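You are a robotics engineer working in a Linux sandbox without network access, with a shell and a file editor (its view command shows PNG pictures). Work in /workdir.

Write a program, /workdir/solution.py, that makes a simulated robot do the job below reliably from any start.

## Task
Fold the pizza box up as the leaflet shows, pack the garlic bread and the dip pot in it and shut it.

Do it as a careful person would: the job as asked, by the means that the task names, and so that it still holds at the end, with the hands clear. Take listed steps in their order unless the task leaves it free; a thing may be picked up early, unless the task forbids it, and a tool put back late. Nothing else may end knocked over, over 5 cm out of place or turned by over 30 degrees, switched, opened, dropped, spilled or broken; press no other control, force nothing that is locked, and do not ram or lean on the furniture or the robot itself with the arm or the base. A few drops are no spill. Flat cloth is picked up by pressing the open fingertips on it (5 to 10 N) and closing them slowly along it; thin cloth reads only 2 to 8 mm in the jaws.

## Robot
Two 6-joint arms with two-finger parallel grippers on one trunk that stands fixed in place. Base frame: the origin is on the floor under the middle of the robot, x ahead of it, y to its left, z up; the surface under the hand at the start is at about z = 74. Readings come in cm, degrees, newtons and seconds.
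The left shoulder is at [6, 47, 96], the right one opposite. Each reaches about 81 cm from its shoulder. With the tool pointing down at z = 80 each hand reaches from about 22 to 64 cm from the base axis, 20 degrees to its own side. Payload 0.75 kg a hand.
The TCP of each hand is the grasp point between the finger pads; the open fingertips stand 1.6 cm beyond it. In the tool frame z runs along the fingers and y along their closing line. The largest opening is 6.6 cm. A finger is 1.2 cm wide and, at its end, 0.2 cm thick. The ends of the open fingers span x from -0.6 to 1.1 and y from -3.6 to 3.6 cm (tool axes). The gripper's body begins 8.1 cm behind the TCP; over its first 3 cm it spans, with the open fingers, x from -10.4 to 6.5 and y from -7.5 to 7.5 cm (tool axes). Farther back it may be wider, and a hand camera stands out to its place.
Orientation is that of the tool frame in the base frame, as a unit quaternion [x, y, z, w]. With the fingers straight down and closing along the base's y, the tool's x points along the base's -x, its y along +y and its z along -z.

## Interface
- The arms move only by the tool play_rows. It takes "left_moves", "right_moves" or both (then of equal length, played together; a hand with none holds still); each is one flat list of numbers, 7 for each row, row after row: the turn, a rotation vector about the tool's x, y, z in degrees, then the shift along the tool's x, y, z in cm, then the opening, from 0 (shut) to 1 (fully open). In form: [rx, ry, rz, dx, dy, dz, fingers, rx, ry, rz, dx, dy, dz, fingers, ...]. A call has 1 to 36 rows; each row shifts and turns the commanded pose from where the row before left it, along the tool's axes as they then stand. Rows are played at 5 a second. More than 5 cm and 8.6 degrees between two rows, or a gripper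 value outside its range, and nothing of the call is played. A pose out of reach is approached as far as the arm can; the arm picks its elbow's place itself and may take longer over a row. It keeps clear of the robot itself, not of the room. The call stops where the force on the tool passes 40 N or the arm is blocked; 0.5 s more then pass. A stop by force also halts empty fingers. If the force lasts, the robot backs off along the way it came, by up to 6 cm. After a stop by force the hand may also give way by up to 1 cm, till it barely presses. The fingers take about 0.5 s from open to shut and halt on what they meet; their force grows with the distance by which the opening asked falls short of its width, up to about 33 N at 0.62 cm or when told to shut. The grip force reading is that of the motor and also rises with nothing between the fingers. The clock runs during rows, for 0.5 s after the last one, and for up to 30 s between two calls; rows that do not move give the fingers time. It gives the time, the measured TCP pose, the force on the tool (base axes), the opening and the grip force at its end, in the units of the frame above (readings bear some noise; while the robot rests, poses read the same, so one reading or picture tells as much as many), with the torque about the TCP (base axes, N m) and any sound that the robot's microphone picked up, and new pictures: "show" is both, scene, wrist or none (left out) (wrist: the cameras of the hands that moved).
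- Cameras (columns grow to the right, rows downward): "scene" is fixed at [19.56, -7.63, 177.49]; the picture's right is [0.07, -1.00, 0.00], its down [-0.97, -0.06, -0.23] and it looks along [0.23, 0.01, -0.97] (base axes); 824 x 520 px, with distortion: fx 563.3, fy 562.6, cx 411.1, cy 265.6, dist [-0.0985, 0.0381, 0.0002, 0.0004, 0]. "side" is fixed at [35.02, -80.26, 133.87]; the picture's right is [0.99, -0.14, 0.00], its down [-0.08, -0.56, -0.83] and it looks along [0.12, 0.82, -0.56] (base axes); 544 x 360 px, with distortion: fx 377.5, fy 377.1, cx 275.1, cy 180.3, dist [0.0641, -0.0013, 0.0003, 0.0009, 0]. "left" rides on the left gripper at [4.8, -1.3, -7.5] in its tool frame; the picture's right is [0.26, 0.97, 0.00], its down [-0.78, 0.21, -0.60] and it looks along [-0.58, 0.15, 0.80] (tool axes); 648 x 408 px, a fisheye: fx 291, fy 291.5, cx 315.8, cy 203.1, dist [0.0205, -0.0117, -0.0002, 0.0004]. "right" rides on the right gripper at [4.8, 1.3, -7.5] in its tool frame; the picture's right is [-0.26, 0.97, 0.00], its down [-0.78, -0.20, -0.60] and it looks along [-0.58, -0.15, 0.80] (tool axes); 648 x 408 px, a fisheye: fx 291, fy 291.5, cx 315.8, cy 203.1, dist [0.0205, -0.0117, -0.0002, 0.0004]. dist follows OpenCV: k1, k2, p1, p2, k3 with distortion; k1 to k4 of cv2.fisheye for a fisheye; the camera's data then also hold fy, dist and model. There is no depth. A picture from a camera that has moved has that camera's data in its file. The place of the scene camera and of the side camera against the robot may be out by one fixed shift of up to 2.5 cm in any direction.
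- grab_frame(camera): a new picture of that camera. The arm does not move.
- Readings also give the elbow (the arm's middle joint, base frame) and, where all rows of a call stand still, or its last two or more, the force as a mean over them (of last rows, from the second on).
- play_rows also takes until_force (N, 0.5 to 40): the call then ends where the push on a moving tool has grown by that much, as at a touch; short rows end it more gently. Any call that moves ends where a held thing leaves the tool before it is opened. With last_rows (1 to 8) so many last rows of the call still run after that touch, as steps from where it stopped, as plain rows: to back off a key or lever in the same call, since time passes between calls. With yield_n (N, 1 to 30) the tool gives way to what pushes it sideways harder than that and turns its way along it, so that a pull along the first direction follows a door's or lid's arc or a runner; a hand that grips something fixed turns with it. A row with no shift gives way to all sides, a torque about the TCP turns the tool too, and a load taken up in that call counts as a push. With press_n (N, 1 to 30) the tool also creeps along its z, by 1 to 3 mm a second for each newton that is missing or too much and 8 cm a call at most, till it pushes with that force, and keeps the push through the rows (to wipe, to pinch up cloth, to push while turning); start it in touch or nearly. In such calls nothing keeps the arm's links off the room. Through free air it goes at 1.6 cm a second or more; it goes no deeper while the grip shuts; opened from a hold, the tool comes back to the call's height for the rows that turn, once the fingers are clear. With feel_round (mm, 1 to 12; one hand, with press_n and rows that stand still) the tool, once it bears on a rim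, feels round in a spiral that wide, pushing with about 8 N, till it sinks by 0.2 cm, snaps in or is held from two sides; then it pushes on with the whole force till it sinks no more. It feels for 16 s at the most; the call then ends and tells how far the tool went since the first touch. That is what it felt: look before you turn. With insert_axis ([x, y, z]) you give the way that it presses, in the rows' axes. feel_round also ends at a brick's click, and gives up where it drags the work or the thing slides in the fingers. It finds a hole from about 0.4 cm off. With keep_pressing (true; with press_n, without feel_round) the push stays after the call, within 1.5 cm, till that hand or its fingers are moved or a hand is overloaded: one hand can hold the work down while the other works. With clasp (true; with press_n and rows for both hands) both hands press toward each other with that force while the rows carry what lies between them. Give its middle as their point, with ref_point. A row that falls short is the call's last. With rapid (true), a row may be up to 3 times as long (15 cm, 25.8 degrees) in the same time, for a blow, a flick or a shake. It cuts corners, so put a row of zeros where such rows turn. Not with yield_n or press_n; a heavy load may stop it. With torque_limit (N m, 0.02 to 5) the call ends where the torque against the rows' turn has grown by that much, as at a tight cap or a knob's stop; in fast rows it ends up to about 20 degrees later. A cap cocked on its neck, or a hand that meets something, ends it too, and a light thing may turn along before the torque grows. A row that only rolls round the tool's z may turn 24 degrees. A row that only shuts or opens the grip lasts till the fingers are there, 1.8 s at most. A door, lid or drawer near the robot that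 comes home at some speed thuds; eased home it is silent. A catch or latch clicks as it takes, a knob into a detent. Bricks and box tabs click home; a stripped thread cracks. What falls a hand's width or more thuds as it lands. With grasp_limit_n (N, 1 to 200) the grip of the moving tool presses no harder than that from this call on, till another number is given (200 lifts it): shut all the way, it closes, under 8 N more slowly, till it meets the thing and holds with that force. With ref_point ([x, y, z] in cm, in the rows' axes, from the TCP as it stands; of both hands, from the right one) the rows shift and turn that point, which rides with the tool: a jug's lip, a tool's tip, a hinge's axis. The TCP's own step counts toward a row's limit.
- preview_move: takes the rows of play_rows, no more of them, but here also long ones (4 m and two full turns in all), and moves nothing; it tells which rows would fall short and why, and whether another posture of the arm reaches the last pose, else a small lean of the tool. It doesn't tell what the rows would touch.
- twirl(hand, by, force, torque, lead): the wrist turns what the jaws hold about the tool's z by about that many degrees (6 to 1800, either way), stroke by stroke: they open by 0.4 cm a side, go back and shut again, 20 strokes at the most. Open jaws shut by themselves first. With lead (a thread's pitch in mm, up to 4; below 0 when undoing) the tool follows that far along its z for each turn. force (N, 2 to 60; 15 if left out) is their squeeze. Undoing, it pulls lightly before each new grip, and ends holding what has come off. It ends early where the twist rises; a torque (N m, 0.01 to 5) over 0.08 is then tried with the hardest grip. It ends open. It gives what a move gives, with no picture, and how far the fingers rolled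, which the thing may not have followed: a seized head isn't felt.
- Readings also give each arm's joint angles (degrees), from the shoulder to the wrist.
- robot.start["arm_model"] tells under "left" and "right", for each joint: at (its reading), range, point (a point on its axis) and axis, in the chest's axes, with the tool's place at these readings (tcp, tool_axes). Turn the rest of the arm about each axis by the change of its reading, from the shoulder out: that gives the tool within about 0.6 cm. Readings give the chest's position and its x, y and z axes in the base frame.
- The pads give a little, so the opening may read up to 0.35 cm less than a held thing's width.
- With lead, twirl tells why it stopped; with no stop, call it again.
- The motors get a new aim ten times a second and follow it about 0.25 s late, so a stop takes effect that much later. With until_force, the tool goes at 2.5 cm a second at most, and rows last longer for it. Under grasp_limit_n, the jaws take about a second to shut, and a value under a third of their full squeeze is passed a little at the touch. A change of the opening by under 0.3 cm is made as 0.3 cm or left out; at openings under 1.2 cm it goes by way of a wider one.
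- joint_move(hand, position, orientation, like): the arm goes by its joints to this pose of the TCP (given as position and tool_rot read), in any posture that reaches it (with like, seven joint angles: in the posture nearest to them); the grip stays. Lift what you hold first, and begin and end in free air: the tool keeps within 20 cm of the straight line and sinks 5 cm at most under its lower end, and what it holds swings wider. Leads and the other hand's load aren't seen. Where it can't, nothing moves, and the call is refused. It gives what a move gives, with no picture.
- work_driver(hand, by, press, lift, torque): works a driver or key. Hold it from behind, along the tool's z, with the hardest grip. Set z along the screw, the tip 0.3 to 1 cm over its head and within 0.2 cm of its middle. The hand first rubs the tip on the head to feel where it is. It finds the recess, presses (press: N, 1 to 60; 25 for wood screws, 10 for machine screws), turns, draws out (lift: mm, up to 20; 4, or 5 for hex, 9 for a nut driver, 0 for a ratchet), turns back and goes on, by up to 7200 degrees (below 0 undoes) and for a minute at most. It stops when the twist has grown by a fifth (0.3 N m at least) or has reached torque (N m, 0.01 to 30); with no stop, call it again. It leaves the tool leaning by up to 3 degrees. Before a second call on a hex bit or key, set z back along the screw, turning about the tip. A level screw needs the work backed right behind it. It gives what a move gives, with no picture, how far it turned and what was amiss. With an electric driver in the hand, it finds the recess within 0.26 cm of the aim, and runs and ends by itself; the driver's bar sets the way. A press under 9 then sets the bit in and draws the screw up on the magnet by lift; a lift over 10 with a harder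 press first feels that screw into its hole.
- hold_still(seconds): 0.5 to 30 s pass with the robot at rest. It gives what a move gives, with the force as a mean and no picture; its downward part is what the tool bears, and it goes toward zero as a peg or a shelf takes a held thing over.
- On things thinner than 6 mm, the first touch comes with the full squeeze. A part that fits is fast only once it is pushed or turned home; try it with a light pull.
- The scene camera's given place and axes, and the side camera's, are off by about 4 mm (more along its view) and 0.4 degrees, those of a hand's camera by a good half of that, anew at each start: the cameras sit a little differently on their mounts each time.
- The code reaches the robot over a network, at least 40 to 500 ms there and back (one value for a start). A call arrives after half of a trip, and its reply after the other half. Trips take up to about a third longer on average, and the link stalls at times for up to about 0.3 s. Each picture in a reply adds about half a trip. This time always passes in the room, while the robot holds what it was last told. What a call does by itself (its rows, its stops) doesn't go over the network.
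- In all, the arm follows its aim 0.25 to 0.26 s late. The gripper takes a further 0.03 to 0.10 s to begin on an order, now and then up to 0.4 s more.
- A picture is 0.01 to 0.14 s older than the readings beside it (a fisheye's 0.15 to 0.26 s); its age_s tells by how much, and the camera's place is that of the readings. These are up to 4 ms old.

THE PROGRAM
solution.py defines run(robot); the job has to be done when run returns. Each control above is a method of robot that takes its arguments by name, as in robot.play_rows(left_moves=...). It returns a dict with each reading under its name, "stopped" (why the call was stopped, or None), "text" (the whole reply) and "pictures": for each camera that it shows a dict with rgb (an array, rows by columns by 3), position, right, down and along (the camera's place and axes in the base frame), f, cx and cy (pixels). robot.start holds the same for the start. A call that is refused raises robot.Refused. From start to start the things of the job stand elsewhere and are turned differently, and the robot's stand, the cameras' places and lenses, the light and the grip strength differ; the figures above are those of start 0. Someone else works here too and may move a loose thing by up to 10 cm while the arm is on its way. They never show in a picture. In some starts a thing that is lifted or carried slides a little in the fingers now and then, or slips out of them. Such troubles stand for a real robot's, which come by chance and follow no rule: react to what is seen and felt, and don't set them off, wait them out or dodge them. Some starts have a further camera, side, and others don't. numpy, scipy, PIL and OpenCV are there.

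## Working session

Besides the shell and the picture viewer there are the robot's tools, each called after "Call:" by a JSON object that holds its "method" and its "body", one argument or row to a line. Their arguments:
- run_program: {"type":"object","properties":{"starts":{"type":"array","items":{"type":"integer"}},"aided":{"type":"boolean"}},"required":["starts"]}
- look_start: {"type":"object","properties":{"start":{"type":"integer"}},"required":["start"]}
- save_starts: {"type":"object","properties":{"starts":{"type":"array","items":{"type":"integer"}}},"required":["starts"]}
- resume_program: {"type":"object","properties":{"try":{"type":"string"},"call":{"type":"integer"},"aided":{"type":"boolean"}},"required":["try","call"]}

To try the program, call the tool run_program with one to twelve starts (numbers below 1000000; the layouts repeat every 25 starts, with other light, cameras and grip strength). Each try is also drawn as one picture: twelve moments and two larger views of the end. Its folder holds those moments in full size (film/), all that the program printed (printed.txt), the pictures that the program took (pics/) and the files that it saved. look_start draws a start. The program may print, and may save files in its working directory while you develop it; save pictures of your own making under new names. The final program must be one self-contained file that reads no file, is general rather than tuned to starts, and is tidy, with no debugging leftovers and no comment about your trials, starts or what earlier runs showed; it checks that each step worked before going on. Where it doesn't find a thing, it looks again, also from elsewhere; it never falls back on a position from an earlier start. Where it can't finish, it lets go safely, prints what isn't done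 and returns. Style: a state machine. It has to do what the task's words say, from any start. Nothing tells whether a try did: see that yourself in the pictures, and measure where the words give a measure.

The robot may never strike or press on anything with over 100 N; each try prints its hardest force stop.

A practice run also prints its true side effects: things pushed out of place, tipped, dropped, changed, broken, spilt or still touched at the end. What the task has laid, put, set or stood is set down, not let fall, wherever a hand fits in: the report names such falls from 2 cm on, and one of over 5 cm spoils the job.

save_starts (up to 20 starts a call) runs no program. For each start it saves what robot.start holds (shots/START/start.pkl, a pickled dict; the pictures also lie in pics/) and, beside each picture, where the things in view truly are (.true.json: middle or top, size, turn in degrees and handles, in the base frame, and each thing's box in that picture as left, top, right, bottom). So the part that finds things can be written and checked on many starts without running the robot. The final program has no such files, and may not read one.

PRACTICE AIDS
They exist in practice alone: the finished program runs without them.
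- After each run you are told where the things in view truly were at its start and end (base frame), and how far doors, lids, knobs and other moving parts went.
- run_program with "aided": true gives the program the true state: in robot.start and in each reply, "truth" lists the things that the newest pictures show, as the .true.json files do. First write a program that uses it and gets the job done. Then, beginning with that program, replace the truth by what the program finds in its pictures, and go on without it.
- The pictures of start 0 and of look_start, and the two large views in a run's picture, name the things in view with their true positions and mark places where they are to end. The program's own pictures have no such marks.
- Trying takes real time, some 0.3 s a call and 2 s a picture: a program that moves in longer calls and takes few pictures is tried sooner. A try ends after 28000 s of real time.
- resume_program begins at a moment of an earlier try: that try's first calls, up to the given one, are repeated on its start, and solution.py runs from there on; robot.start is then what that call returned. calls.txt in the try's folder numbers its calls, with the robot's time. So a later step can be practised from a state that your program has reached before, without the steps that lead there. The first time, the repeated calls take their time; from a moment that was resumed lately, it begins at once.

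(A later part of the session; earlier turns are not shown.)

```bash
cd /workdir; cat src/d_box.py src/f_act.py; cat dev/tools.py dev/e4.py dev/t0.py dev/y3.py
```

```text
# ---------------------------------------------------------------- the box

def both(half):
    return half + [(-u, v) for u, v in half[::-1]]


# Panel: its parent, a point of its crease, the way from the crease to its free edge, and its outline.
# All lie in the flat blank: u runs across it, away from the robot, and v from the base towards the lid.
PANELS = {
    "base": (None, None, None, both([(9.17, -9.65), (9.17, 9.65)])),
    "front": ("base", (0, -9.65), (0, -1), both([(9.17, -14.55), (9.17, -9.65)])),
    "top": ("front", (0, -14.55), (0, -1), both([(8.8, -15.24), (8.8, -14.55)])),
    "inner": ("top", (0, -15.24), (0, -1), both([(8.65, -19.97), (8.8, -15.24)])),
    "back": ("base", (0, 9.65), (0, 1), both([(9.17, 9.65), (9.17, 14.55)])),
    "lid": ("back", (0, 14.55), (0, 1), both([(8.75, 14.55), (8.75, 32.87)])),
    "flap": ("lid", (0, 32.87), (0, 1), both([(8.14, 32.87), (7.24, 37.02)])),
}
SIDES = {"near": -1, "far": 1}
for _name, _s in SIDES.items():
    for _part, _parent, _crease, _way, _outline in (
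            ("side", "base", (9.17, 0), (1, 0), [(9.17, -9.32), (14.04, -9.32), (14.04, 9.32), (9.17, 9.32)]),
            ("front ear", _name + " side", (11.7, -9.32), (0, -1),
             [(9.4, -15.35), (13.0, -15.35), (13.85, -13.5), (14.04, -9.32), (9.4, -9.32)]),
            ("back ear", _name + " side", (11.7, 9.32), (0, 1),
             [(9.4, 9.32), (14.04, 9.32), (13.85, 13.1), (13.0, 14.95), (9.4, 14.95)]),
            ("wing", "lid", (8.7, 24), (1, 0), [(8.7, 15.1), (10.9, 16.3), (12.84, 19.7), (12.84, 30.65), (8.7, 32.25)])):
        PANELS[f"{_name} {_part}"] = (_parent, (_s * _crease[0], _crease[1]), (_s * _way[0], _way[1]),
                                      [(_s * u, v) for u, v in _outline[::_s]])
CREASES = [name for name in PANELS if name != "base"]


class Box:
    """Where the box lies and how far each crease is folded."""

    def __init__(self, place, angles=None):
        self.place = np.array(place, float)
        self.angles = {name: 0.0 for name in CREASES} | (angles or {})
        self.origin = np.array([place[0], place[1], TABLE])
        self.V = turn(Z * place[2]) @ Y
        self.U = cross(self.V, Z) * np.sign(self.V[1])
        self.axes = np.stack([self.U, self.V, Z], 1)
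        self.frames = {"base": (self.axes, self.origin + CARD / 2 * Z)}

    def but(self, **angles):
        return Box(self.place, self.angles | {name.replace("_", " "): a for name, a in angles.items()})

    def at(self, u, v, height=0.0):
        return self.origin + self.axes @ [u, v, height]

    def local(self, points):
        return (points - self.origin) @ self.axes

    def frame(self, panel):
        """Axes and origin that carry a panel's flat coordinates to where it is now."""
        if panel not in self.frames:
            parent, crease, way, _ = PANELS[panel]
            R, t = self.frame(parent)
            S, p = turn(cross([*way, 0], Z) * self.angles[panel]), np.array([*crease, 0])
            self.frames[panel] = (R @ S, t + R @ (p - S @ p))
        return self.frames[panel]

    def on(self, panel, points):
        R, t = self.frame(panel)
        return np.asarray(points, float) @ R.T + t
# ---------------------------------------------------------------- what the hands do to card

SHUT = 0.3                       # opening of the fingers when they serve as one peg
PEG_END = np.array([0.52, 0.37])  # half size of that peg's end along the tool's x and y
NO_PUSH = np.zeros(3)


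def peg_at(point, R, towards, force=NO_PUSH):
    """Shut fingers whose lower corner on the side 'towards' is at the point."""
    return Pose(point - END_SHIFT(R, towards), R, SHUT, force)


def END_SHIFT(R, towards):
    return PEG_END @ np.abs(towards @ R[:, :2]) * towards - PEG_END @ np.abs(R[2, :2]) * Z


def pad_at(point, R, towards, force=NO_PUSH, width=3.2):
    """Open fingers; the lower corner of the pad that faces 'towards' is at the point."""
    across = R[:, 1] * np.sign(R[:, 1] @ towards)
    return Pose(point + across * width / 2 + (PEG_END[0] * abs(R[2, 0]) + 0.2 * max(0.0, across[2])) * Z, R, width, force)


class Hands:
    """The moves that the steps are made of."""

    def __init__(self, rig, box):
        self.rig, self.box = rig, box
        left, right = rig.arms["left"], rig.arms["right"]
        self.aft, self.fore = (left, right) if box.V[1] > 0 else (right, left)

    def own(self, arm):
        """Along the box, towards the arm's own side."""
        return self.box.V if arm is self.aft else -self.box.V

    def other(self, arm):
        return self.fore if arm is self.aft else self.aft

    def go(self, arm, *poses, **options):
        self.together({arm: list(poses)}, **options)

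    def together(self, paths, **options):
        if not self.rig.move(paths, **options):
            raise Failed("the robot stopped")

    def dwell(self, seconds):
        self.rig.take(self.rig.robot.hold_still(seconds=seconds))

    def over(self, arm, pose, height):
        """Waypoints to a pose: up, across and down."""
        start, top = arm.goal, TABLE + height
        return [start.but(Z * max(0.0, top - start.tip[2]), force=NO_PUSH), pose.but(Z * max(0.0, top - pose.tip[2])), pose]

    def travel(self, arm, pose, height=8):
        self.go(arm, *self.over(arm, pose, height), free=True)

    def park(self, *arms, height=10):
        self.together({arm: self.over(arm, Pose([32, arm.side * 32, TABLE + height + 6], DOWN, arm.goal.width), height)
                       for arm in arms}, free=True)

    def stand(self, arm, point, R, force=16):
        """Hold card down on the table with the shut fingers."""
        pose = Pose(point + (CARD + 0.1) * Z, R, SHUT)
        self.travel(arm, pose.but(0.8 * Z))
        self.go(arm, pose, pose.but(force=-3 * Z), step=0.4)
        if not self.rig.press(arm, -force * Z):
            raise Failed("the robot stopped")

    def meet(self, arm, R, hinge, out, length, push, height):
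        """Run the fingertips along the table to a panel's edge. Returns the pose that pushes on it."""
        def at(reach, level, force=NO_PUSH):
            return peg_at(hinge + (length + reach) * out + level * Z, R, -out, force)

        self.travel(arm, at(0.8, 0.6), height)
        self.go(arm, at(0.8, 0), at(0.8, -0.1, -2 * Z), at(0.4, -0.1, -Z), at(0, -0.1, -Z), at(0, -0.1, -Z - 0.35 * push * out),
                at(0, -0.1, -4 * Z - 0.55 * push * out), step=0.4)
        return at(0, -0.1, -4 * Z - push * out)

    @staticmethod
    def rim(R, hinge, out, length, angle, push, pull):
        """The fingertips at the rim of a panel that stands at the angle; they push towards the crease and pull round it."""
        along, round_ = cos(angle) * out + sin(angle) * Z, cos(angle) * Z - sin(angle) * out
        point = (hinge + (length - np.interp(angle, [45, 90, 130], [0, 0.9, 0.7])) * along
                 + np.interp(angle, [45, 100], [-0.1, 0.15]) * Z - np.interp(angle, [0, 90], [0, 0.15]) * round_
                 + np.interp(angle, [45, 75, 100], [0, 0.5, 0]) * out)
        return peg_at(point, R, -out, pull * min(1, angle / 12) * round_ - push * np.interp(angle, [20, 45, 90], [1, 0.5, 0]) * along)

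    def wedge(self, arm, hinge, out, length, x, push=6, height=8):
        """Lift a stiff panel off the table: one fingertip raises its edge a little by friction, the other gets under it."""
        own = self.own(arm)

        def at(first, second, tilt, force=NO_PUSH):
            """The fingertips' corners are given by their distance from the crease and their height."""
            a, b = (hinge + reach * out + level * Z + along * own for (reach, level), along in ((first, -1.5), (second, 1.5)))
            y, z = unit(a - b), -Z - tan(tilt) * out
            across = unit(cross(y, z))
            R = tool_axes(z - (z @ y) * y, across * np.sign(across @ x))
            return Pose((a + b) / 2 + PEG_END[0] * across * np.sign(across @ out), R, 2.85, force)

        def level(reach, up, force=NO_PUSH):
            return at((length + reach, up), (length + reach + 0.5, up), 0, force)

        self.travel(arm, level(0.8, 0.6), height)
        self.go(arm, level(0.8, 0), level(0.8, -0.1, -2 * Z), level(0.4, -0.1, -Z), level(0, -0.1, -Z), level(0, -0.1, -Z - 0.5 * push * out),
                *[level(0, -0.1, -3 * Z - push * out)] * 2, step=0.4)
        self.go(arm, *[at((length, up), (length + 0.5, -0.1), 0, -push * out + (6 * up - 2) * Z) for up in (0, 0.15, 0.3, 0.45, 0.6)])
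        self.go(arm, *[at((length + first, 0.6), (length + second, -0.05), tilt, -push * out + 2 * Z)
                       for first, second, tilt in ((0, 0.3, 2), (0, 0.1, 4), (0.15, 0, 6), (0.5, 0, 8))])
        rows = []
        for angle in (7, 11, 15, 20, 25, 30, 36, 36):
            reach, up = length * cos(angle), length * sin(angle) - 0.65
            along, round_ = cos(angle) * out + sin(angle) * Z, cos(angle) * Z - sin(angle) * out
            rows.append(at((reach + 0.5, up + 0.65), (reach, up), 8, np.interp(angle, [7, 17, 30], [3, 8, 5]) * round_
                           - np.interp(angle, [7, 13, 22, 36], [push, 10, 10, 6]) * along))
        self.go(arm, *rows)
        self.go(arm, rows[-1].but(2.5 * out, force=NO_PUSH), step=1.2)

    def pry(self, arm, R, hinge, out, length, push=12, pull=8, upto=36, height=8):
        """Lift a panel off the table by the friction of the fingertips on its edge, and let it spring back."""
        first = self.meet(arm, R, hinge, out, length, push, height)
        self.go(arm, first, first, *[self.rim(R, hinge, out, length, a, push, pull * np.interp(a, [20, 36], [1, 0.6]))
                                     for a in (0, 6, 12, 18, 24, 30, upto, upto)])
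        self.go(arm, peg_at(hinge + (length + 1.5) * out + (length * sin(upto) + 0.3) * Z, R, -out), step=1.5)

    def sweep(self, arm, R, hinge, out, length, upto, last=4.5, height=2, push=6, wait=6):
        """Turn a panel that stands off the table up and over, and stay there till the crease has set."""
        def at(angle, push, pull):
            return self.rim(R, hinge, out, length, angle, push, pull)

        first = self.meet(arm, R, hinge, out, length, push, height)
        self.go(arm, first, *[at(a, push, np.interp(a, [upto - 14, upto], [4.5, last])) for a in np.linspace(0, upto, int(upto / 8))])
        self.dwell(wait)
        self.go(arm, *[at(a, 0, 0) for a in np.linspace(upto - 10, 0.55 * upto, 5)], at(0.55 * upto, 0, 0).but(2.5 * out + 0.5 * Z), step=1.2)

    def relief(self, arm, point, most=25):
        """Lean towards the shoulder that keeps the arm from stretching, as a slope."""
        reach = (point - [6, 47 * arm.side, 0]) * [1, 1, 0]
        return unit(reach) * tan(np.clip((np.linalg.norm(reach) - 47) * 2.5, 0, most))

    def pinch_pose(self, arm, box, sign, v, width, lean=22):
        own = box.V if arm is self.aft else -box.V
        return Pose(box.at(sign * 9.17, v, 2.4), leaning(lean, own, own), width)

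    def pinch(self, arm, sign, v):
        """Take a standing side by its top."""
        pose = self.pinch_pose(arm, self.box, sign, v, 4.5)
        self.travel(arm, pose)
        self.go(arm, *[pose.but(width=w) for w in (3, 1.5, 0, 0)], grasp_limit_n=22)

    def carry(self, arm, sign, v, place):
        """Slide the box by the side that is held."""
        start, goal = self.box.place, np.asarray(place, float)
        boxes = [Box(start + t * (goal - start), self.box.angles) for t in np.linspace(0, 1, 5)]
        self.go(arm, *[self.pinch_pose(arm, box, sign, v, 0) for box in boxes], step=2, swing=5, free=True)
        self.box = boxes[-1]

    def let_go(self, arm, width=3.0):
        pose = arm.goal.but(width=width, force=NO_PUSH)
        self.go(arm, pose, pose, pose.but(6 * Z), grasp_limit_n=200)

    def fork(self, arm, hinge, up, flat, inward, radius, start, upto, hand, lean, height, pull=1.5):
        """Take a panel between the fingers from its end, turn it about its crease, wait, and let it spring back."""
        def at(angle, width=0.9, pull=0.0):
            along, round_ = cos(angle) * flat + sin(angle) * inward, cos(angle) * inward - sin(angle) * flat
            point = hinge + radius * along
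            return Pose(point + 0.3 * round_ * min(1.0, pull), tool_axes(-up + along * lean(along, point), hand * along), width, pull * round_)

        self.travel(arm, at(start, 5).but(5 * up), height)
        self.go(arm, at(start, 5), at(start, 2.5), at(start), at(start),
                *[at(a, pull=pull) for a in np.linspace(start + 5, upto, int((upto - start) / 11))], step=1.3)
        self.dwell(6)
        rest = 0.58 * upto
        self.go(arm, at(upto - 3, 1.3), *[at(a, w) for a, w in zip(np.linspace(upto - 15, rest, 5), (1.4, 1.6, 1.9, 2.2, 2.4))],
                at(rest, 2.4).but(5 * up), step=2)
# ---- dev tools
import pickle, glob, time
np.set_printoptions(precision=2, suppress=True, linewidth=200)
class Spy:
    def __init__(s,r): s.r=r; s.n=0; s.truth={t['name']:t for t in r.start.get('truth') or []}; s.Refused=r.Refused; s.start=r.start; s.pics=[]; s.time=0; s.tag=''
    def __getattr__(s,a):
        f=getattr(s.r,a)
        def call(**k):
            s.n+=1; r=f(**k); s.last=r if 'time' in r else s.__dict__.get('last'); s.time=r.get('time',s.time)
            s.truth.update({t['name']:t for t in r.get('truth') or []})
            for c,p in (r.get('pictures') or {}).items(): s.pics.append(dict(n=s.n,tag=s.tag,cam=c,pic=p,truth=dict(s.truth),r={k:v for k,v in (s.last or s.start).items() if k not in('pictures','truth','text','arm_model')}))
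            for l in r['text'].split('\n'):
                if any(w in l for w in('sound','heard','click','thud')): print('   SOUND',s.n,l[:120])
                elif a!='preview_move' and not re.match(r'(time|left_|right_|left joints|right joints|taken|chest|picture|truth|$)',l) and l[:25] not in s.__dict__.setdefault('seen',set()): s.seen.add(l[:25]); print('   TEXT',s.n,l[:260])
            return r
        return call
SHORT={'left side':'Ls','right side':'Rs','left front ear':'Lfe','right front ear':'Rfe','left back ear':'Lbe','right back ear':'Rbe','front wall':'fw','wall top':'wt','inner wall':'iw','back wall':'bw','lid':'lid','left lid wing':'Lw','right lid wing':'Rw','lid flap':'fl'}
def angles(spy):
    T=spy.truth
    if 'pizza box' not in T: return ''
    b=T['pizza box']
    return ' '.join(f"{v}={T['pizza box '+k]['now']:.0f}" for k,v in SHORT.items() if 'pizza box '+k in T and abs(T['pizza box '+k]['now'])>0.6)+f" box={b['centre']} {b['yaw']:.0f} t{b['tilt']}"
def _make(n): return object.__new__(globals()[n])
class Pk(pickle.Pickler):
    def persistent_id(s,o): return 'make' if o is _make else 'spy' if isinstance(o,Spy) else None
    def reducer_override(s,o):
        n=type(o).__name__
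        if not isinstance(o,type) and globals().get(n) is type(o) and type(o).__module__==Spy.__module__: return _make,(n,),o.__dict__
        return NotImplemented
def ckpt(job,name):
    spy=job.rig.robot
    with open(f'ck_{name}.pkl','wb') as f: Pk(f).dump((spy.n,spy.truth,job))
    print('CKPT',name,spy.n)
def load(robot,run,name):
    spy=Spy(robot); u=pickle.Unpickler(open(glob.glob(f'/workdir/runs/{run}*/ck_{name}.pkl')[0],'rb'))
    class U(pickle.Unpickler):
        def persistent_load(s,i): return _make if i=='make' else spy
    spy.n,spy.truth,job=U(open(glob.glob(f'/workdir/runs/{run}*/ck_{name}.pkl')[0],'rb')).load(); return job
def dump(spy): pickle.dump(spy.pics,open('log.pkl','wb'))

class J: pass
def finger(at,R,width,toward,force=(0,0,0),floor=True):
    """Pose whose finger on the side 'toward' has the lowest inner corner of its end at 'at'."""
    s=np.sign(R[:,1]@toward); x=-np.sign(R[2,0])*TIP_HALF_WIDTH*min(1,abs(R[2,0])/0.1)
    tip=at-R@[x,s*width/2,0]
    return Pose(tip+Z*max(0,-s*R[2,1]*0.2),R,width,force)

LOG=[]; _play=Rig.play
def _logged(s,plans,free,options):
    r=_play(s,plans,free,options); l=s.robot.last
    for a in plans: LOG.append(dict(n=s.robot.n,name=a.name,q=a.q,aim=a.aim,sent=a.sent,F=np.array(l[a.name+'_contact_force']),T=np.array(l[a.name+'_torque']),ask=a.goal.force,way=a.way,trim=a.trim.copy(),free=free,read=a.reading,cmd=a.command))
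    return r
Rig.play=_logged
def dumplog(): pickle.dump(LOG,open('arm.pkl','wb'))
def cal(robot):
    spy=Spy(robot); rig=Rig(spy); job=J(); job.rig=rig; t0=time.process_time()
    for a in rig.arms.values(): rig.jump(a,Pose([28,a.side*52,104],DOWN,6.6))
    views=[rig.picture(c) for c in rig.cameras if c not in HANDS]
    def bal(v,centre):
        g=v.table_colour(v.given,centre)
        if g is not None: v.balance(g)
    for v in views: bal(v,[42,0])
    place,score=match_blank(views[0],views[0].given,np.r_[-60:61:3,120:241:3]); print('coarse',place,score,angles(spy))
    mid=on_table(place,np.array([0,8.,0]))
    for k in range(5):
      for a in rig.arms.values():
        s=a.side
        dx,dy,h,z,x=[(-4,20,26,(0,-.1,-1),(-1,-.2,0)),(-6,16,16,(0,-.6,-1),(-1,.5,0)),(-8,17,20,(.1,-.7,-1),(-.2,1,0)),(2,22,14,(.2,-.3,-1),(.6,1,0)),(-10,24,22,(.4,-.2,-1),(-1,1,0))][k]
        m=np.array([1,s,1]); job.__dict__.setdefault('w',{})[a]=[Pose([40+dx,mid[1]+s*dy,TABLE+h],tool_axes(m*z,-m*x*[1,1,1]*-1),6.6)]
      rig.move(job.w,free=True)
      for a in rig.arms.values():
        v=rig.picture(a.name); bal(v,place); views.append(v)
    t1=time.process_time(); place,err,share=calibrate(views,place); print(place,share,time.process_time()-t1)
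    for k,e in err.items(): print(k,e)
    for a in rig.arms.values(): a.offset=err[a.name][6:]; a.goal=a.now()
    job.place,job.err=place,err; del job.w
    job.t0=spy.truth['pizza box']['centre']; ckpt(job,'cal'); return job
# ---- dev: truth-based look and logging
import sys
def true_box(job):
    T=job.rig.robot.truth; b=T['pizza box']; c=np.array(b['centre'][:2]); yaw=b['yaw']
    ax=[np.array(T['pizza box '+k]['axis'])*s for k,s in (('back wall',1),('front wall',-1)) if 'pizza box '+k in T]
    box=Box([*(c+job.place[:2]-job.t0[:2]),yaw]); m=box.V[1]>0; ang={}
    for k,n in {'front wall':'front','wall top':'top','inner wall':'inner','back wall':'back','lid':'lid','lid flap':'flap'}.items():
        if 'pizza box '+k in T: ang[n]=T['pizza box '+k]['now']
    for lr,nf in (('left','near' if m else 'far'),('right','far' if m else 'near')):
        for k,n in (('side','side'),('front ear','front ear'),('back ear','back ear'),('lid wing','wing')):
            if f'pizza box {lr} {k}' in T: ang[f'{nf} {n}']=T[f'pizza box {lr} {k}']['now']
    return Box(box.place,ang)
def brief(b,keys=None): return ' '.join(f"{''.join(w[0] for w in k.split()) if ' ' in k else k}={v:.0f}" for k,v in b.angles.items() if abs(v)>.9 and (keys is None or any(w in k for w in keys)))+' @%.1f,%.1f,%.0f'%tuple(b.place)
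def info(arm):
    p,R,pts,ax=arm.kin.chain(arm.q); return f"d{np.linalg.norm(p-20*R[:,2]-pts[1]):.0f}p{arm.q[4]:.0f}"
class DevHands(Hands):
    keys=None; quiet=False; shown={}
    def __init__(s,job): s.job=job; s.spy=job.rig.robot; Hands.__init__(s,job.rig,true_box(job))
    def look(s): s.box=true_box(s.job); return s.box
    def note(s,arms=(),tag=None):
        f=sys._getframe(2)
        while f.f_code.co_name in('go','together','dwell','<lambda>'): f=f.f_back
        b=true_box(s.job); ch={k:v for k,v in b.angles.items() if abs(v-s.shown.get(k,0))>1.5}; s.shown={**s.shown,**ch}
        print(s.spy.n,tag or f.f_code.co_name,*[f"{a.name[0]}{np.round((a.now().tip-a.goal.tip)@b.axes,1)} F{np.linalg.norm(s.spy.last[a.name+'_contact_force']):.0f} {info(a)}"+(f' w{a.width:.1f}' if a.goal.width!=SHUT else '') for a in arms],
              ' '.join(f"{''.join(w[0] for w in k.split()) if ' ' in k else k}={v:.0f}" for k,v in ch.items()),'@%.1f,%.1f,%.0f'%tuple(b.place))
    def together(s,paths,**k):
        try: Hands.together(s,paths,**k)
        finally:
            if not k.get('free') and not s.quiet and sys._getframe(2).f_code.co_name not in('meet','stand','let_go'): s.note(paths)
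    def dwell(s,t): Hands.dwell(s,t); s.note((),'dwelt')
    def snap(s,*cams):
        for c in cams: s.spy.grab_frame(camera=c)
class D(DevHands):
    def side(s,name,upto=152,last=12):
        sign=SIDES[name]; arm=s.fore if sign>0 else s.aft; H=s.other(arm); b=s.look(); out=sign*b.U; key=name+' side'
        v=0 if sign>0 else 3; hd=48 if sign>0 else 40; sv=-sign
        s.stand(H,b.at(0,v),leaning(32,s.own(H)*cos(hd)-out*sin(hd),-b.U),17)
        for it in range(6):
            b=s.look(); out=sign*b.U; own=s.own(arm); a=b.angles[key]
            if a>80: break
            if a<6: s.wedge(arm,b.at(sign*9.17,v+sv*.5),out,4.87,-b.U,height=8 if it==0 else 2)
            else: s.sweep(arm,turn(cross(Z,out)*(0 if sign<0 else 8))@leaning(25,own,-b.U),b.at(sign*9.17,v+6*sv),out,4.87,upto,last,height=2 if a<15 else 7)
        else: raise Failed('no lift')
        s.park(arm,H)
    def shift(s,arm,name,v,place):
        s.look(); s.pinch(arm,SIDES[name],v); s.carry(arm,SIDES[name],v,place); s.note([arm],'carried')
    def ear(s,name,end,upto=150):
        sign=SIDES[name]; e=-1 if end=='front' else 1; arm=s.fore if e<0 else s.aft; H=s.other(arm); m=s.aft.side
        s.shift(H,name,-e*3,[35 if sign>0 else 42,m*(-e*3+(1 if sign>0 else -3)),(-10 if m>0 else 190)]); b=s.look()
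        a0=max(-20,min(0,b.angles[f'{name} {end} ear']))
        s.fork(arm,b.at(sign*9.17,e*9.32,2.7),Z,e*b.V,-sign*b.U,4.2,a0,upto,sign,lambda d,p:d@s.relief(arm,p),8)
        s.let_go(H); s.park(arm,H)
def run(robot):
    job=load(robot,'039','station'); d=D(job); spy=d.spy
    try:
        d.side('near'); d.shift(d.aft,'near',0,[36.5,-11,-20]); d.let_go(d.aft); d.side('far'); ckpt(job,'sides')
        d.ear('near','back'); d.ear('near','front'); ckpt(job,'near'); d.ear('far','back'); d.ear('far','front'); ckpt(job,'ears')
    except Failed as e: print('FAILED',e)
    print(brief(d.look())); dumplog(); dump(spy)
```

```bash
cd /workdir; cat src/c_see.py; cat dev/g0.py
```

```text
# ---------------------------------------------------------------- cameras

class Camera:
    def __init__(self, data, position, axes):
        self.data, self.position, self.axes = data, position, axes

    def moved(self, shift, rotation):
        return Camera(self.data, self.position + shift, turn(rotation) @ self.axes)

    def project(self, points):
        """Pixels of points; those behind the camera land far outside the picture."""
        local = (points - self.position) @ self.axes
        x, y, z = local[..., 0], local[..., 1], local[..., 2]
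        k = self.data["dist"]
        if self.data["model"] == "fisheye":
            r = np.hypot(x, y) + 1e-9
            t = np.minimum(np.arctan2(r, z), 1.6)
            s = t * t
            scale = t * (1 + s * (k[0] + s * (k[1] + s * (k[2] + s * k[3])))) / r
            a, b = x * scale, y * scale
        else:
            x, y = np.clip(x / np.maximum(z, 1e-3), -1.4, 1.4), np.clip(y / np.maximum(z, 1e-3), -1.4, 1.4)
            s = x * x + y * y
            scale = 1 + s * (k[0] + s * (k[1] + s * k[4]))
            a = x * scale + 2 * k[2] * x * y + k[3] * (s + 2 * x * x)
            b = y * scale + k[2] * (s + 2 * y * y) + 2 * k[3] * x * y
        return np.stack([self.data["f"] * a + self.data["cx"], self.data["fy"] * b + self.data["cy"]], -1)

    def normals(self, points, tangents, outwards):
        """Pixels of points on edges, and the edges' outward normals in the picture."""
        at = self.project(points)
        t = self.project(points + 0.05 * tangents) - at
        n = np.c_[t[:, 1], -t[:, 0]] / (np.linalg.norm(t, axis=1)[:, None] + 1e-9)
        return at, n * np.where(((self.project(points + 0.05 * outwards) - at) * n).sum(1) < 0, -1, 1)[:, None]


def sample(image, pixels, outside=0.0):
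    return map_coordinates(image, [pixels[..., 1], pixels[..., 0]], order=1, cval=outside)


def peaks(response, offsets):
    """Place and height of the highest point of each row, and whether it lies inside the row."""
    i, j = np.arange(len(response)), response.argmax(1)
    k = np.clip(j, 1, response.shape[1] - 2)
    a, b, c = response[i, k - 1], response[i, k], response[i, k + 1]
    fine = np.clip(0.5 * (a - c) / (a - 2 * b + c - 1e-9), -0.5, 0.5)
    return offsets[k] + fine * (offsets[1] - offsets[0]), b, j == k


class View:
    """A picture with the pose that the robot gives for it."""

    def __init__(self, name, picture, arm):
        self.name, self.arm, self.rgb = name, arm, picture["rgb"]
        data = {key: picture[key] for key in ("f", "fy", "cx", "cy", "dist", "model")}
        axes = np.stack([picture["right"], picture["down"], picture["along"]], 1)
        self.given = Camera(data, np.array(picture["position"], float), Rotation.from_matrix(axes).as_matrix())
        if arm:
            self.q, self.width = arm.q, arm.width
            p, R = arm.kin.pose(arm.q)
            self.mount = Camera(data, (self.given.position - p) @ R, R.T @ self.given.axes)
        self.smooth = cv2.GaussianBlur(self.rgb.astype(np.float32), (0, 0), 0.8)
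        self.balance(np.ones(3))

    def balance(self, grey):
        """Brightness and brownness of each pixel, given the colour of something grey."""
        self.colour = self.smooth * (grey.mean() / grey).astype(np.float32)
        self.light = self.colour.sum(2)
        self.brown = (self.colour[..., 0] - self.colour[..., 2]) / (self.light + 20)

    def camera(self, error):
        """The true camera; error is its shift and turn, followed for a hand camera by the joint offsets."""
        if not self.arm:
            return self.given.moved(error[:3], error[3:6])
        p, R = self.arm.kin.pose(self.q + error[6:])
        mount = self.mount.moved(error[:3], error[3:6])
        return Camera(mount.data, p + R @ mount.position, R @ mount.axes)

    def table_colour(self, camera, centre):
        """Median colour of the bare table round a place."""
        x, y = np.meshgrid(np.arange(-10, 22, 1.0), np.arange(-45, 45, 1.0))
        pixels = camera.project(np.stack([centre[0] + x, centre[1] + y, np.full(x.shape, TABLE)], -1).reshape(-1, 3))
        colours = np.stack([sample(self.smooth[..., c], pixels) for c in range(3)], 1)
        light = colours.sum(1)
        if np.count_nonzero(light > 30) < 100:
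            return None
        colours = colours[light > 0.55 * np.percentile(light[light > 30], 80)]
        warmth = (colours[:, 0] - colours[:, 2]) / colours.sum(1)
        return np.median(colours[warmth < np.percentile(warmth, 10) + 0.04], 0)


# ---------------------------------------------------------------- the flat blank and calibration

CARD = 0.3
HALF_OUTLINE = [(0, -19.97), (3.3, -19.97), (3.4, -20.27), (6.9, -20.27), (7.0, -19.97), (8.65, -19.97), (8.8, -15.3),
                (9.4, -15.35), (13.0, -15.35), (13.85, -13.5), (14.04, -9.3), (14.04, 9.3), (13.85, 13.1), (13.0, 14.95),
                (9.4, 14.95), (9.0, 15.2), (10.9, 16.3), (12.84, 19.7), (12.84, 30.65), (8.8, 32.25), (8.75, 32.87),
                (8.14, 32.87), (7.24, 37.02), (0, 37.02)]
OUTLINE = np.array(HALF_OUTLINE + [(-u, v) for u, v in HALF_OUTLINE[::-1]], float)


def edge_points(polygon, spacing):
    """Points along the longer edges of an anticlockwise polygon, with their outward normals."""
    points, normals = [], []
    for a, b in zip(polygon, np.roll(polygon, -1, 0)):
        length = np.linalg.norm(b - a)
        if length > 1.5:
            d = (b - a) / length
            for s in np.arange(0.4, length - 0.39, spacing):
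                points.append([*(a + s * d), 0])
                normals.append([d[1], -d[0], 0])
    return np.array(points), np.array(normals)


OUTLINE_POINTS, OUTLINE_NORMALS = edge_points(OUTLINE, 0.6)


def on_table(place, points):
    """Points of the blank in the base frame; place is its x, y and turn."""
    return points @ turn(Z * place[2]).T + [place[0], place[1], TABLE]


def table_map(view, camera, layer, cell, height=TABLE + CARD):
    """A layer of a picture laid on the table top. Rows run along x from 0, columns along y from -80."""
    x, y = np.meshgrid(np.arange(0, 90, cell), np.arange(-80, 80, cell), indexing="ij")
    pixels = camera.project(np.stack([x, y, np.full(x.shape, height)], -1)).astype(np.float32)
    return cv2.remap(layer, pixels[..., 0], pixels[..., 1], cv2.INTER_LINEAR)


def match_blank(view, camera, turns, near=None):
    """Where the blank's shape fits the brown of a picture best: its place and the fit."""
    cell, half = 0.5, 84
    lit = view.light > 0.4 * np.percentile(view.light, 75)
    evidence = table_map(view, camera, (np.clip((view.brown - 0.1) / 0.06, -1, 1) * lit).astype(np.float32), cell)
    evidence = np.pad(evidence, half)
    if near is not None:
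        i, j = int(near[0] / cell), int((near[1] + 80) / cell)
        corner = np.maximum([i - 10, j - 10], 0)
        evidence = evidence[corner[0]:i + 11 + 2 * half, corner[1]:j + 11 + 2 * half]
    else:
        corner = np.zeros(2)
    best = (-np.inf, None)
    for angle in turns:
        shape = np.zeros((2 * half + 1, 2 * half + 1), np.uint8)
        corners = OUTLINE @ turn(Z * angle)[:2, :2].T / cell + half
        cv2.fillPoly(shape, [np.round(corners[:, ::-1] * 16).astype(np.int32)], 1, shift=4)
        pattern = 2.0 * shape.astype(np.float32) - cv2.dilate(shape, np.ones((11, 11), np.uint8))
        _, score, _, (j, i) = cv2.minMaxLoc(cv2.matchTemplate(evidence, pattern, cv2.TM_CCORR))
        if score / np.abs(pattern).sum() > best[0]:
            best = (score / np.abs(pattern).sum(), np.array([(i + corner[0]) * cell, (j + corner[1]) * cell - 80, angle]))
    return best[1], best[0]


def outline_edges(view, camera, place, reach):
    """Points of the blank's outline, with the pixels and normals of the edges found near them."""
    points, outwards = on_table(place, OUTLINE_POINTS), OUTLINE_NORMALS @ turn(Z * place[2]).T
    lift = np.outer(((camera.position - points) * outwards).sum(1) < 0, Z) * CARD
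    at, n = camera.normals(points + lift, np.cross(Z, outwards), outwards)
    offsets = np.arange(-reach - 4, reach + 4.01, 0.5)
    line = at[:, None] + offsets[None, :, None] * n[:, None]
    brown, light = sample(view.brown, line), sample(view.light, line)
    response = brown[:, 5:-11] - brown[:, 11:-5]
    response[(light[:, 16:] < 0.55 * light[:, :-16]) | (brown[:, :-16] < 0.09)] = 0
    offset, height, inside = peaks(response, offsets[8:-8])
    good = inside & (height > 0.05)
    return (OUTLINE_POINTS + lift)[good], (at + offset[:, None] * n)[good], n[good]


def edge_misfit(camera, points, pixels, normals):
    return ((camera.project(points) - pixels) * normals).sum(1)


def finger_outline(width):
    """Points, tangents and outward directions of the edges near the fingertips, in tool axes."""
    rows = []
    for s in (1, -1):
        for t in np.linspace(0.3, 2.0, 6):
            rows.append(([0.1 + 0.3 * t, s * width / 2, TIP[2]], X, Z))
            rows.append(([-0.16 - 0.2 * t, s * width / 2, 1.6 - t], [-0.2, 0, -1], -X))
            rows.append(([0.88 + 0.21 * t, s * (width / 2 + 0.15 + 0.41 * t), 1.6 - t], [0.21, s * 0.41, -1], X))
    return [np.array(column, float) for column in zip(*rows)]


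def finger_edges(view, error, reach):
    points, tangents, outwards = finger_outline(view.width)
    at, n = view.mount.moved(error[:3], error[3:6]).normals(points, tangents, outwards)
    offsets = np.arange(-reach - 1, reach + 1.01, 0.25)
    light = sample(view.light, at[:, None] + offsets[None, :, None] * n[:, None])
    offset, height, good = peaks(light[:, 8:] - light[:, :-8], offsets[4:-4])
    good &= height > 25
    return points[good], (at + offset[:, None] * n)[good], n[good]


def align_view(view, camera, place):
    """The outline's edges in one view, found by shifting and turning that view's camera alone."""
    seen, _ = match_blank(view, camera, place[2] + np.arange(-9, 9.1, 1.5), near=place)
    x = np.zeros(6)
    for reach in (16, 10, 6, 3):
        points, pixels, normals = outline_edges(view, camera.moved(x[:3], x[3:]), seen, reach)
        world = on_table(seen, points)
        x = least_squares(lambda x: np.r_[edge_misfit(camera.moved(x[:3], x[3:]), world, pixels, normals), x[:3], x[3:] / 3],
                          x, loss="cauchy", f_scale=max(0.7, reach / 6), max_nfev=15).x
    return points, pixels, normals


SPREAD = {"hand": np.r_[[0.25] * 3, [0.25] * 3, 0.6, 0.4, 0.4, 1.5, 0.8, 3.0], "fixed": np.r_[[1.5] * 3, [0.4] * 3]}


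def calibrate(views, place):
    """Find the blank's place and each camera's errors together, from views of the flat blank.

    Returns the place, the errors by camera and the share of the edges that fit."""
    spread = {v.name: SPREAD["hand" if v.arm else "fixed"] for v in views}
    ends = np.cumsum([3] + [len(s) for s in spread.values()])
    slots = {name: slice(a, b) for name, a, b in zip(spread, ends, ends[1:])}
    x = np.r_[place, np.zeros(ends[-1] - 3)]
    for reach in (None, 6, 3, 3):
        if reach:
            edges = [outline_edges(v, v.camera(x[slots[v.name]]), x[:3], reach) for v in views]
        else:
            edges = [align_view(v, v.camera(x[slots[v.name]]), place) for v in views]
        fingers = [(v, finger_edges(v, x[slots[v.name]], reach or 14)) for v in views if v.arm and v.width > 6]

        def misfit(x):
            parts = [edge_misfit(v.camera(x[slots[v.name]]), on_table(x[:3], e[0]), *e[1:]) for v, e in zip(views, edges)]
            parts += [edge_misfit(v.mount.moved(*x[slots[v.name]][:6].reshape(2, 3)), *e) for v, e in fingers]
            return np.concatenate(parts)

        def cost(x):
            e, scale = misfit(x), 1.0 if reach else 3.0
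            soft = np.sign(e) * scale * np.sqrt(np.log1p((e / scale) ** 2))
            return np.r_[soft / 3, x[3:] / np.concatenate(list(spread.values()))]

        x = least_squares(cost, x, max_nfev=12).x
    return x[:3], {name: x[slot] for name, slot in slots.items()}, np.mean(np.abs(misfit(x)) < 1.2)


class Frame:
    def __init__(s,o,U,V): s.o,s.U,s.V=np.asarray(o,float),U,V; s.B=np.stack([U,V,Z],1)
    def at(s,u,v,w=0): return s.o+s.B@[u,v,w]
    def local(s,p): return (p-s.o)@s.B
def tan(a): return np.tan(np.radians(a))
def tframe(job):
    T=job.rig.robot.truth; b=T['pizza box']; c=np.array(b['centre'][:2]); yaw=b['yaw']
    V=turn(Z*yaw)[:,1]
    if 'pizza box lid' in T:
        d=unit(np.r_[np.array(T['pizza box lid']['centre'][:2])-c,0])
        if d@V>0.9999 and abs(T['pizza box back wall']['now'])<20: V=d
    U=cross(V,Z); U=U*np.sign(U[0])
    return Frame(np.r_[c+job.place[:2]-job.t0[:2],TABLE],U,V)
def info(arm):
    p,R,pts,ax=arm.kin.chain(arm.q); return f"d{np.linalg.norm(p-20*R[:,2]-pts[1]):.0f} p{arm.q[4]:.0f}"
class Dev:
    def __init__(s,job):
        s.job=job; s.rig=job.rig; s.spy=job.rig.robot; s.look()
        s.B=s.rig.arms['left' if s.f.V[1]>0 else 'right']; s.A=s.rig.arms['right' if s.f.V[1]>0 else 'left']; s.m=s.B.side
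    def look(s): s.f=tframe(s.job)
    def F(s,a): return 'F%.0f'%np.linalg.norm(s.spy.last[a.name+'_contact_force'])
    def err(s,a): return (a.now().tip-a.goal.tip)@s.f.B
    def st(s,tag,a): print(tag,s.err(a),s.F(a),info(a),angles(s.spy))
    def ang(s,k): return s.spy.truth['pizza box '+{v:k for k,v in SHORT.items()}[k]]['now']
    def LR(s,sd): return 'R' if sd*s.m>0 else 'L'
    def own(s,arm): return s.f.V if arm is s.B else -s.f.V
    def go(s,arm,*poses,**k):
        if not s.rig.move({arm:list(poses)},**k): raise Failed('stopped')
    def travel(s,arm,pose,height=8):
        g=arm.goal; top=TABLE+height
        s.go(arm,g.but(Z*max(0,top-g.tip[2]),force=0*Z),pose.but(Z*max(0,top-pose.tip[2])),pose,free=True)
    def park(s,arm,height=12): s.travel(arm,Pose([34,arm.side*30,TABLE+height+2],DOWN,arm.goal.width),height)
    def hold(s,arm,u,v,lean=35,force=18,height=8,way=None):
        own=s.own(arm) if way is None else way; R=tool_axes(-Z-tan(lean)*own,own)
        p=Pose(s.f.at(u,v,CARD+TIP_HALF_WIDTH*sin(lean)),R,OPENING)
        s.travel(arm,p.but(0.8*Z),height); s.go(arm,p,p.but(force=-force*Z),step=.4)
    def pred(s,a):
        p,R,pts,ax=a.kin.chain(a.q); w,_=a.kin.torques(a.q,0*Z); J=np.c_[np.cross(ax,p-pts)/100,ax]
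        return -np.linalg.solve(J,STIFFNESS*(a.sent-a.q-SAG_PER_LOAD*w-a.trim.mean(0)))[:3].round(0),np.round(s.spy.last[a.name+'_contact_force'])
    def slide(s,centre,yaw,vA=-4,vB=22,force=5,height=6):
        f=s.f; V=turn(Z*yaw*s.m)@Y*s.m; centre=np.r_[np.array(centre)*[1,s.m],TABLE]
        a=np.degrees(np.arctan2(cross(f.V,V)[2],f.V@V)); down={}; path={}; up={}
        for arm,v in ((s.A,vA),(s.B,vB)):
            def at(t,F):
                p=f.o+t*(centre-f.o)+turn(Z*a*t)@(v*f.V)+CARD*Z; r=(p-[6,47*arm.side,0])*[1,1,0]
                return Pose(p,tool_axes(-Z+tan(np.clip(np.linalg.norm(r)-46,0,22)*1.5)*unit(r),-X-.5*unit(r)),0.3,F)
            p=at(0,0*Z); g=arm.goal; down[arm]=[g.but(Z*max(0,TABLE+height-g.tip[2]),force=0*Z),p.but(Z*height),p.but(.8*Z)]
            n=int(max(np.linalg.norm(centre-f.o)+abs(a)*.4,2)/1.5)+1
            path[arm]=[p,p.but(force=-force*Z)]+[at(t,-force*Z+.7*force*unit(at(1,Z).tip-at(0,Z).tip)) for t in np.linspace(0,1,n+1)]+[at(1,0*Z),at(1,0*Z).but(1.5*Z)]
        s.rig.move(down,free=True); s.rig.move(path,step=2); s.look()
    def peg(s,arm,lean): return tool_axes(-Z-tan(lean)*s.own(arm),-s.f.U)
```

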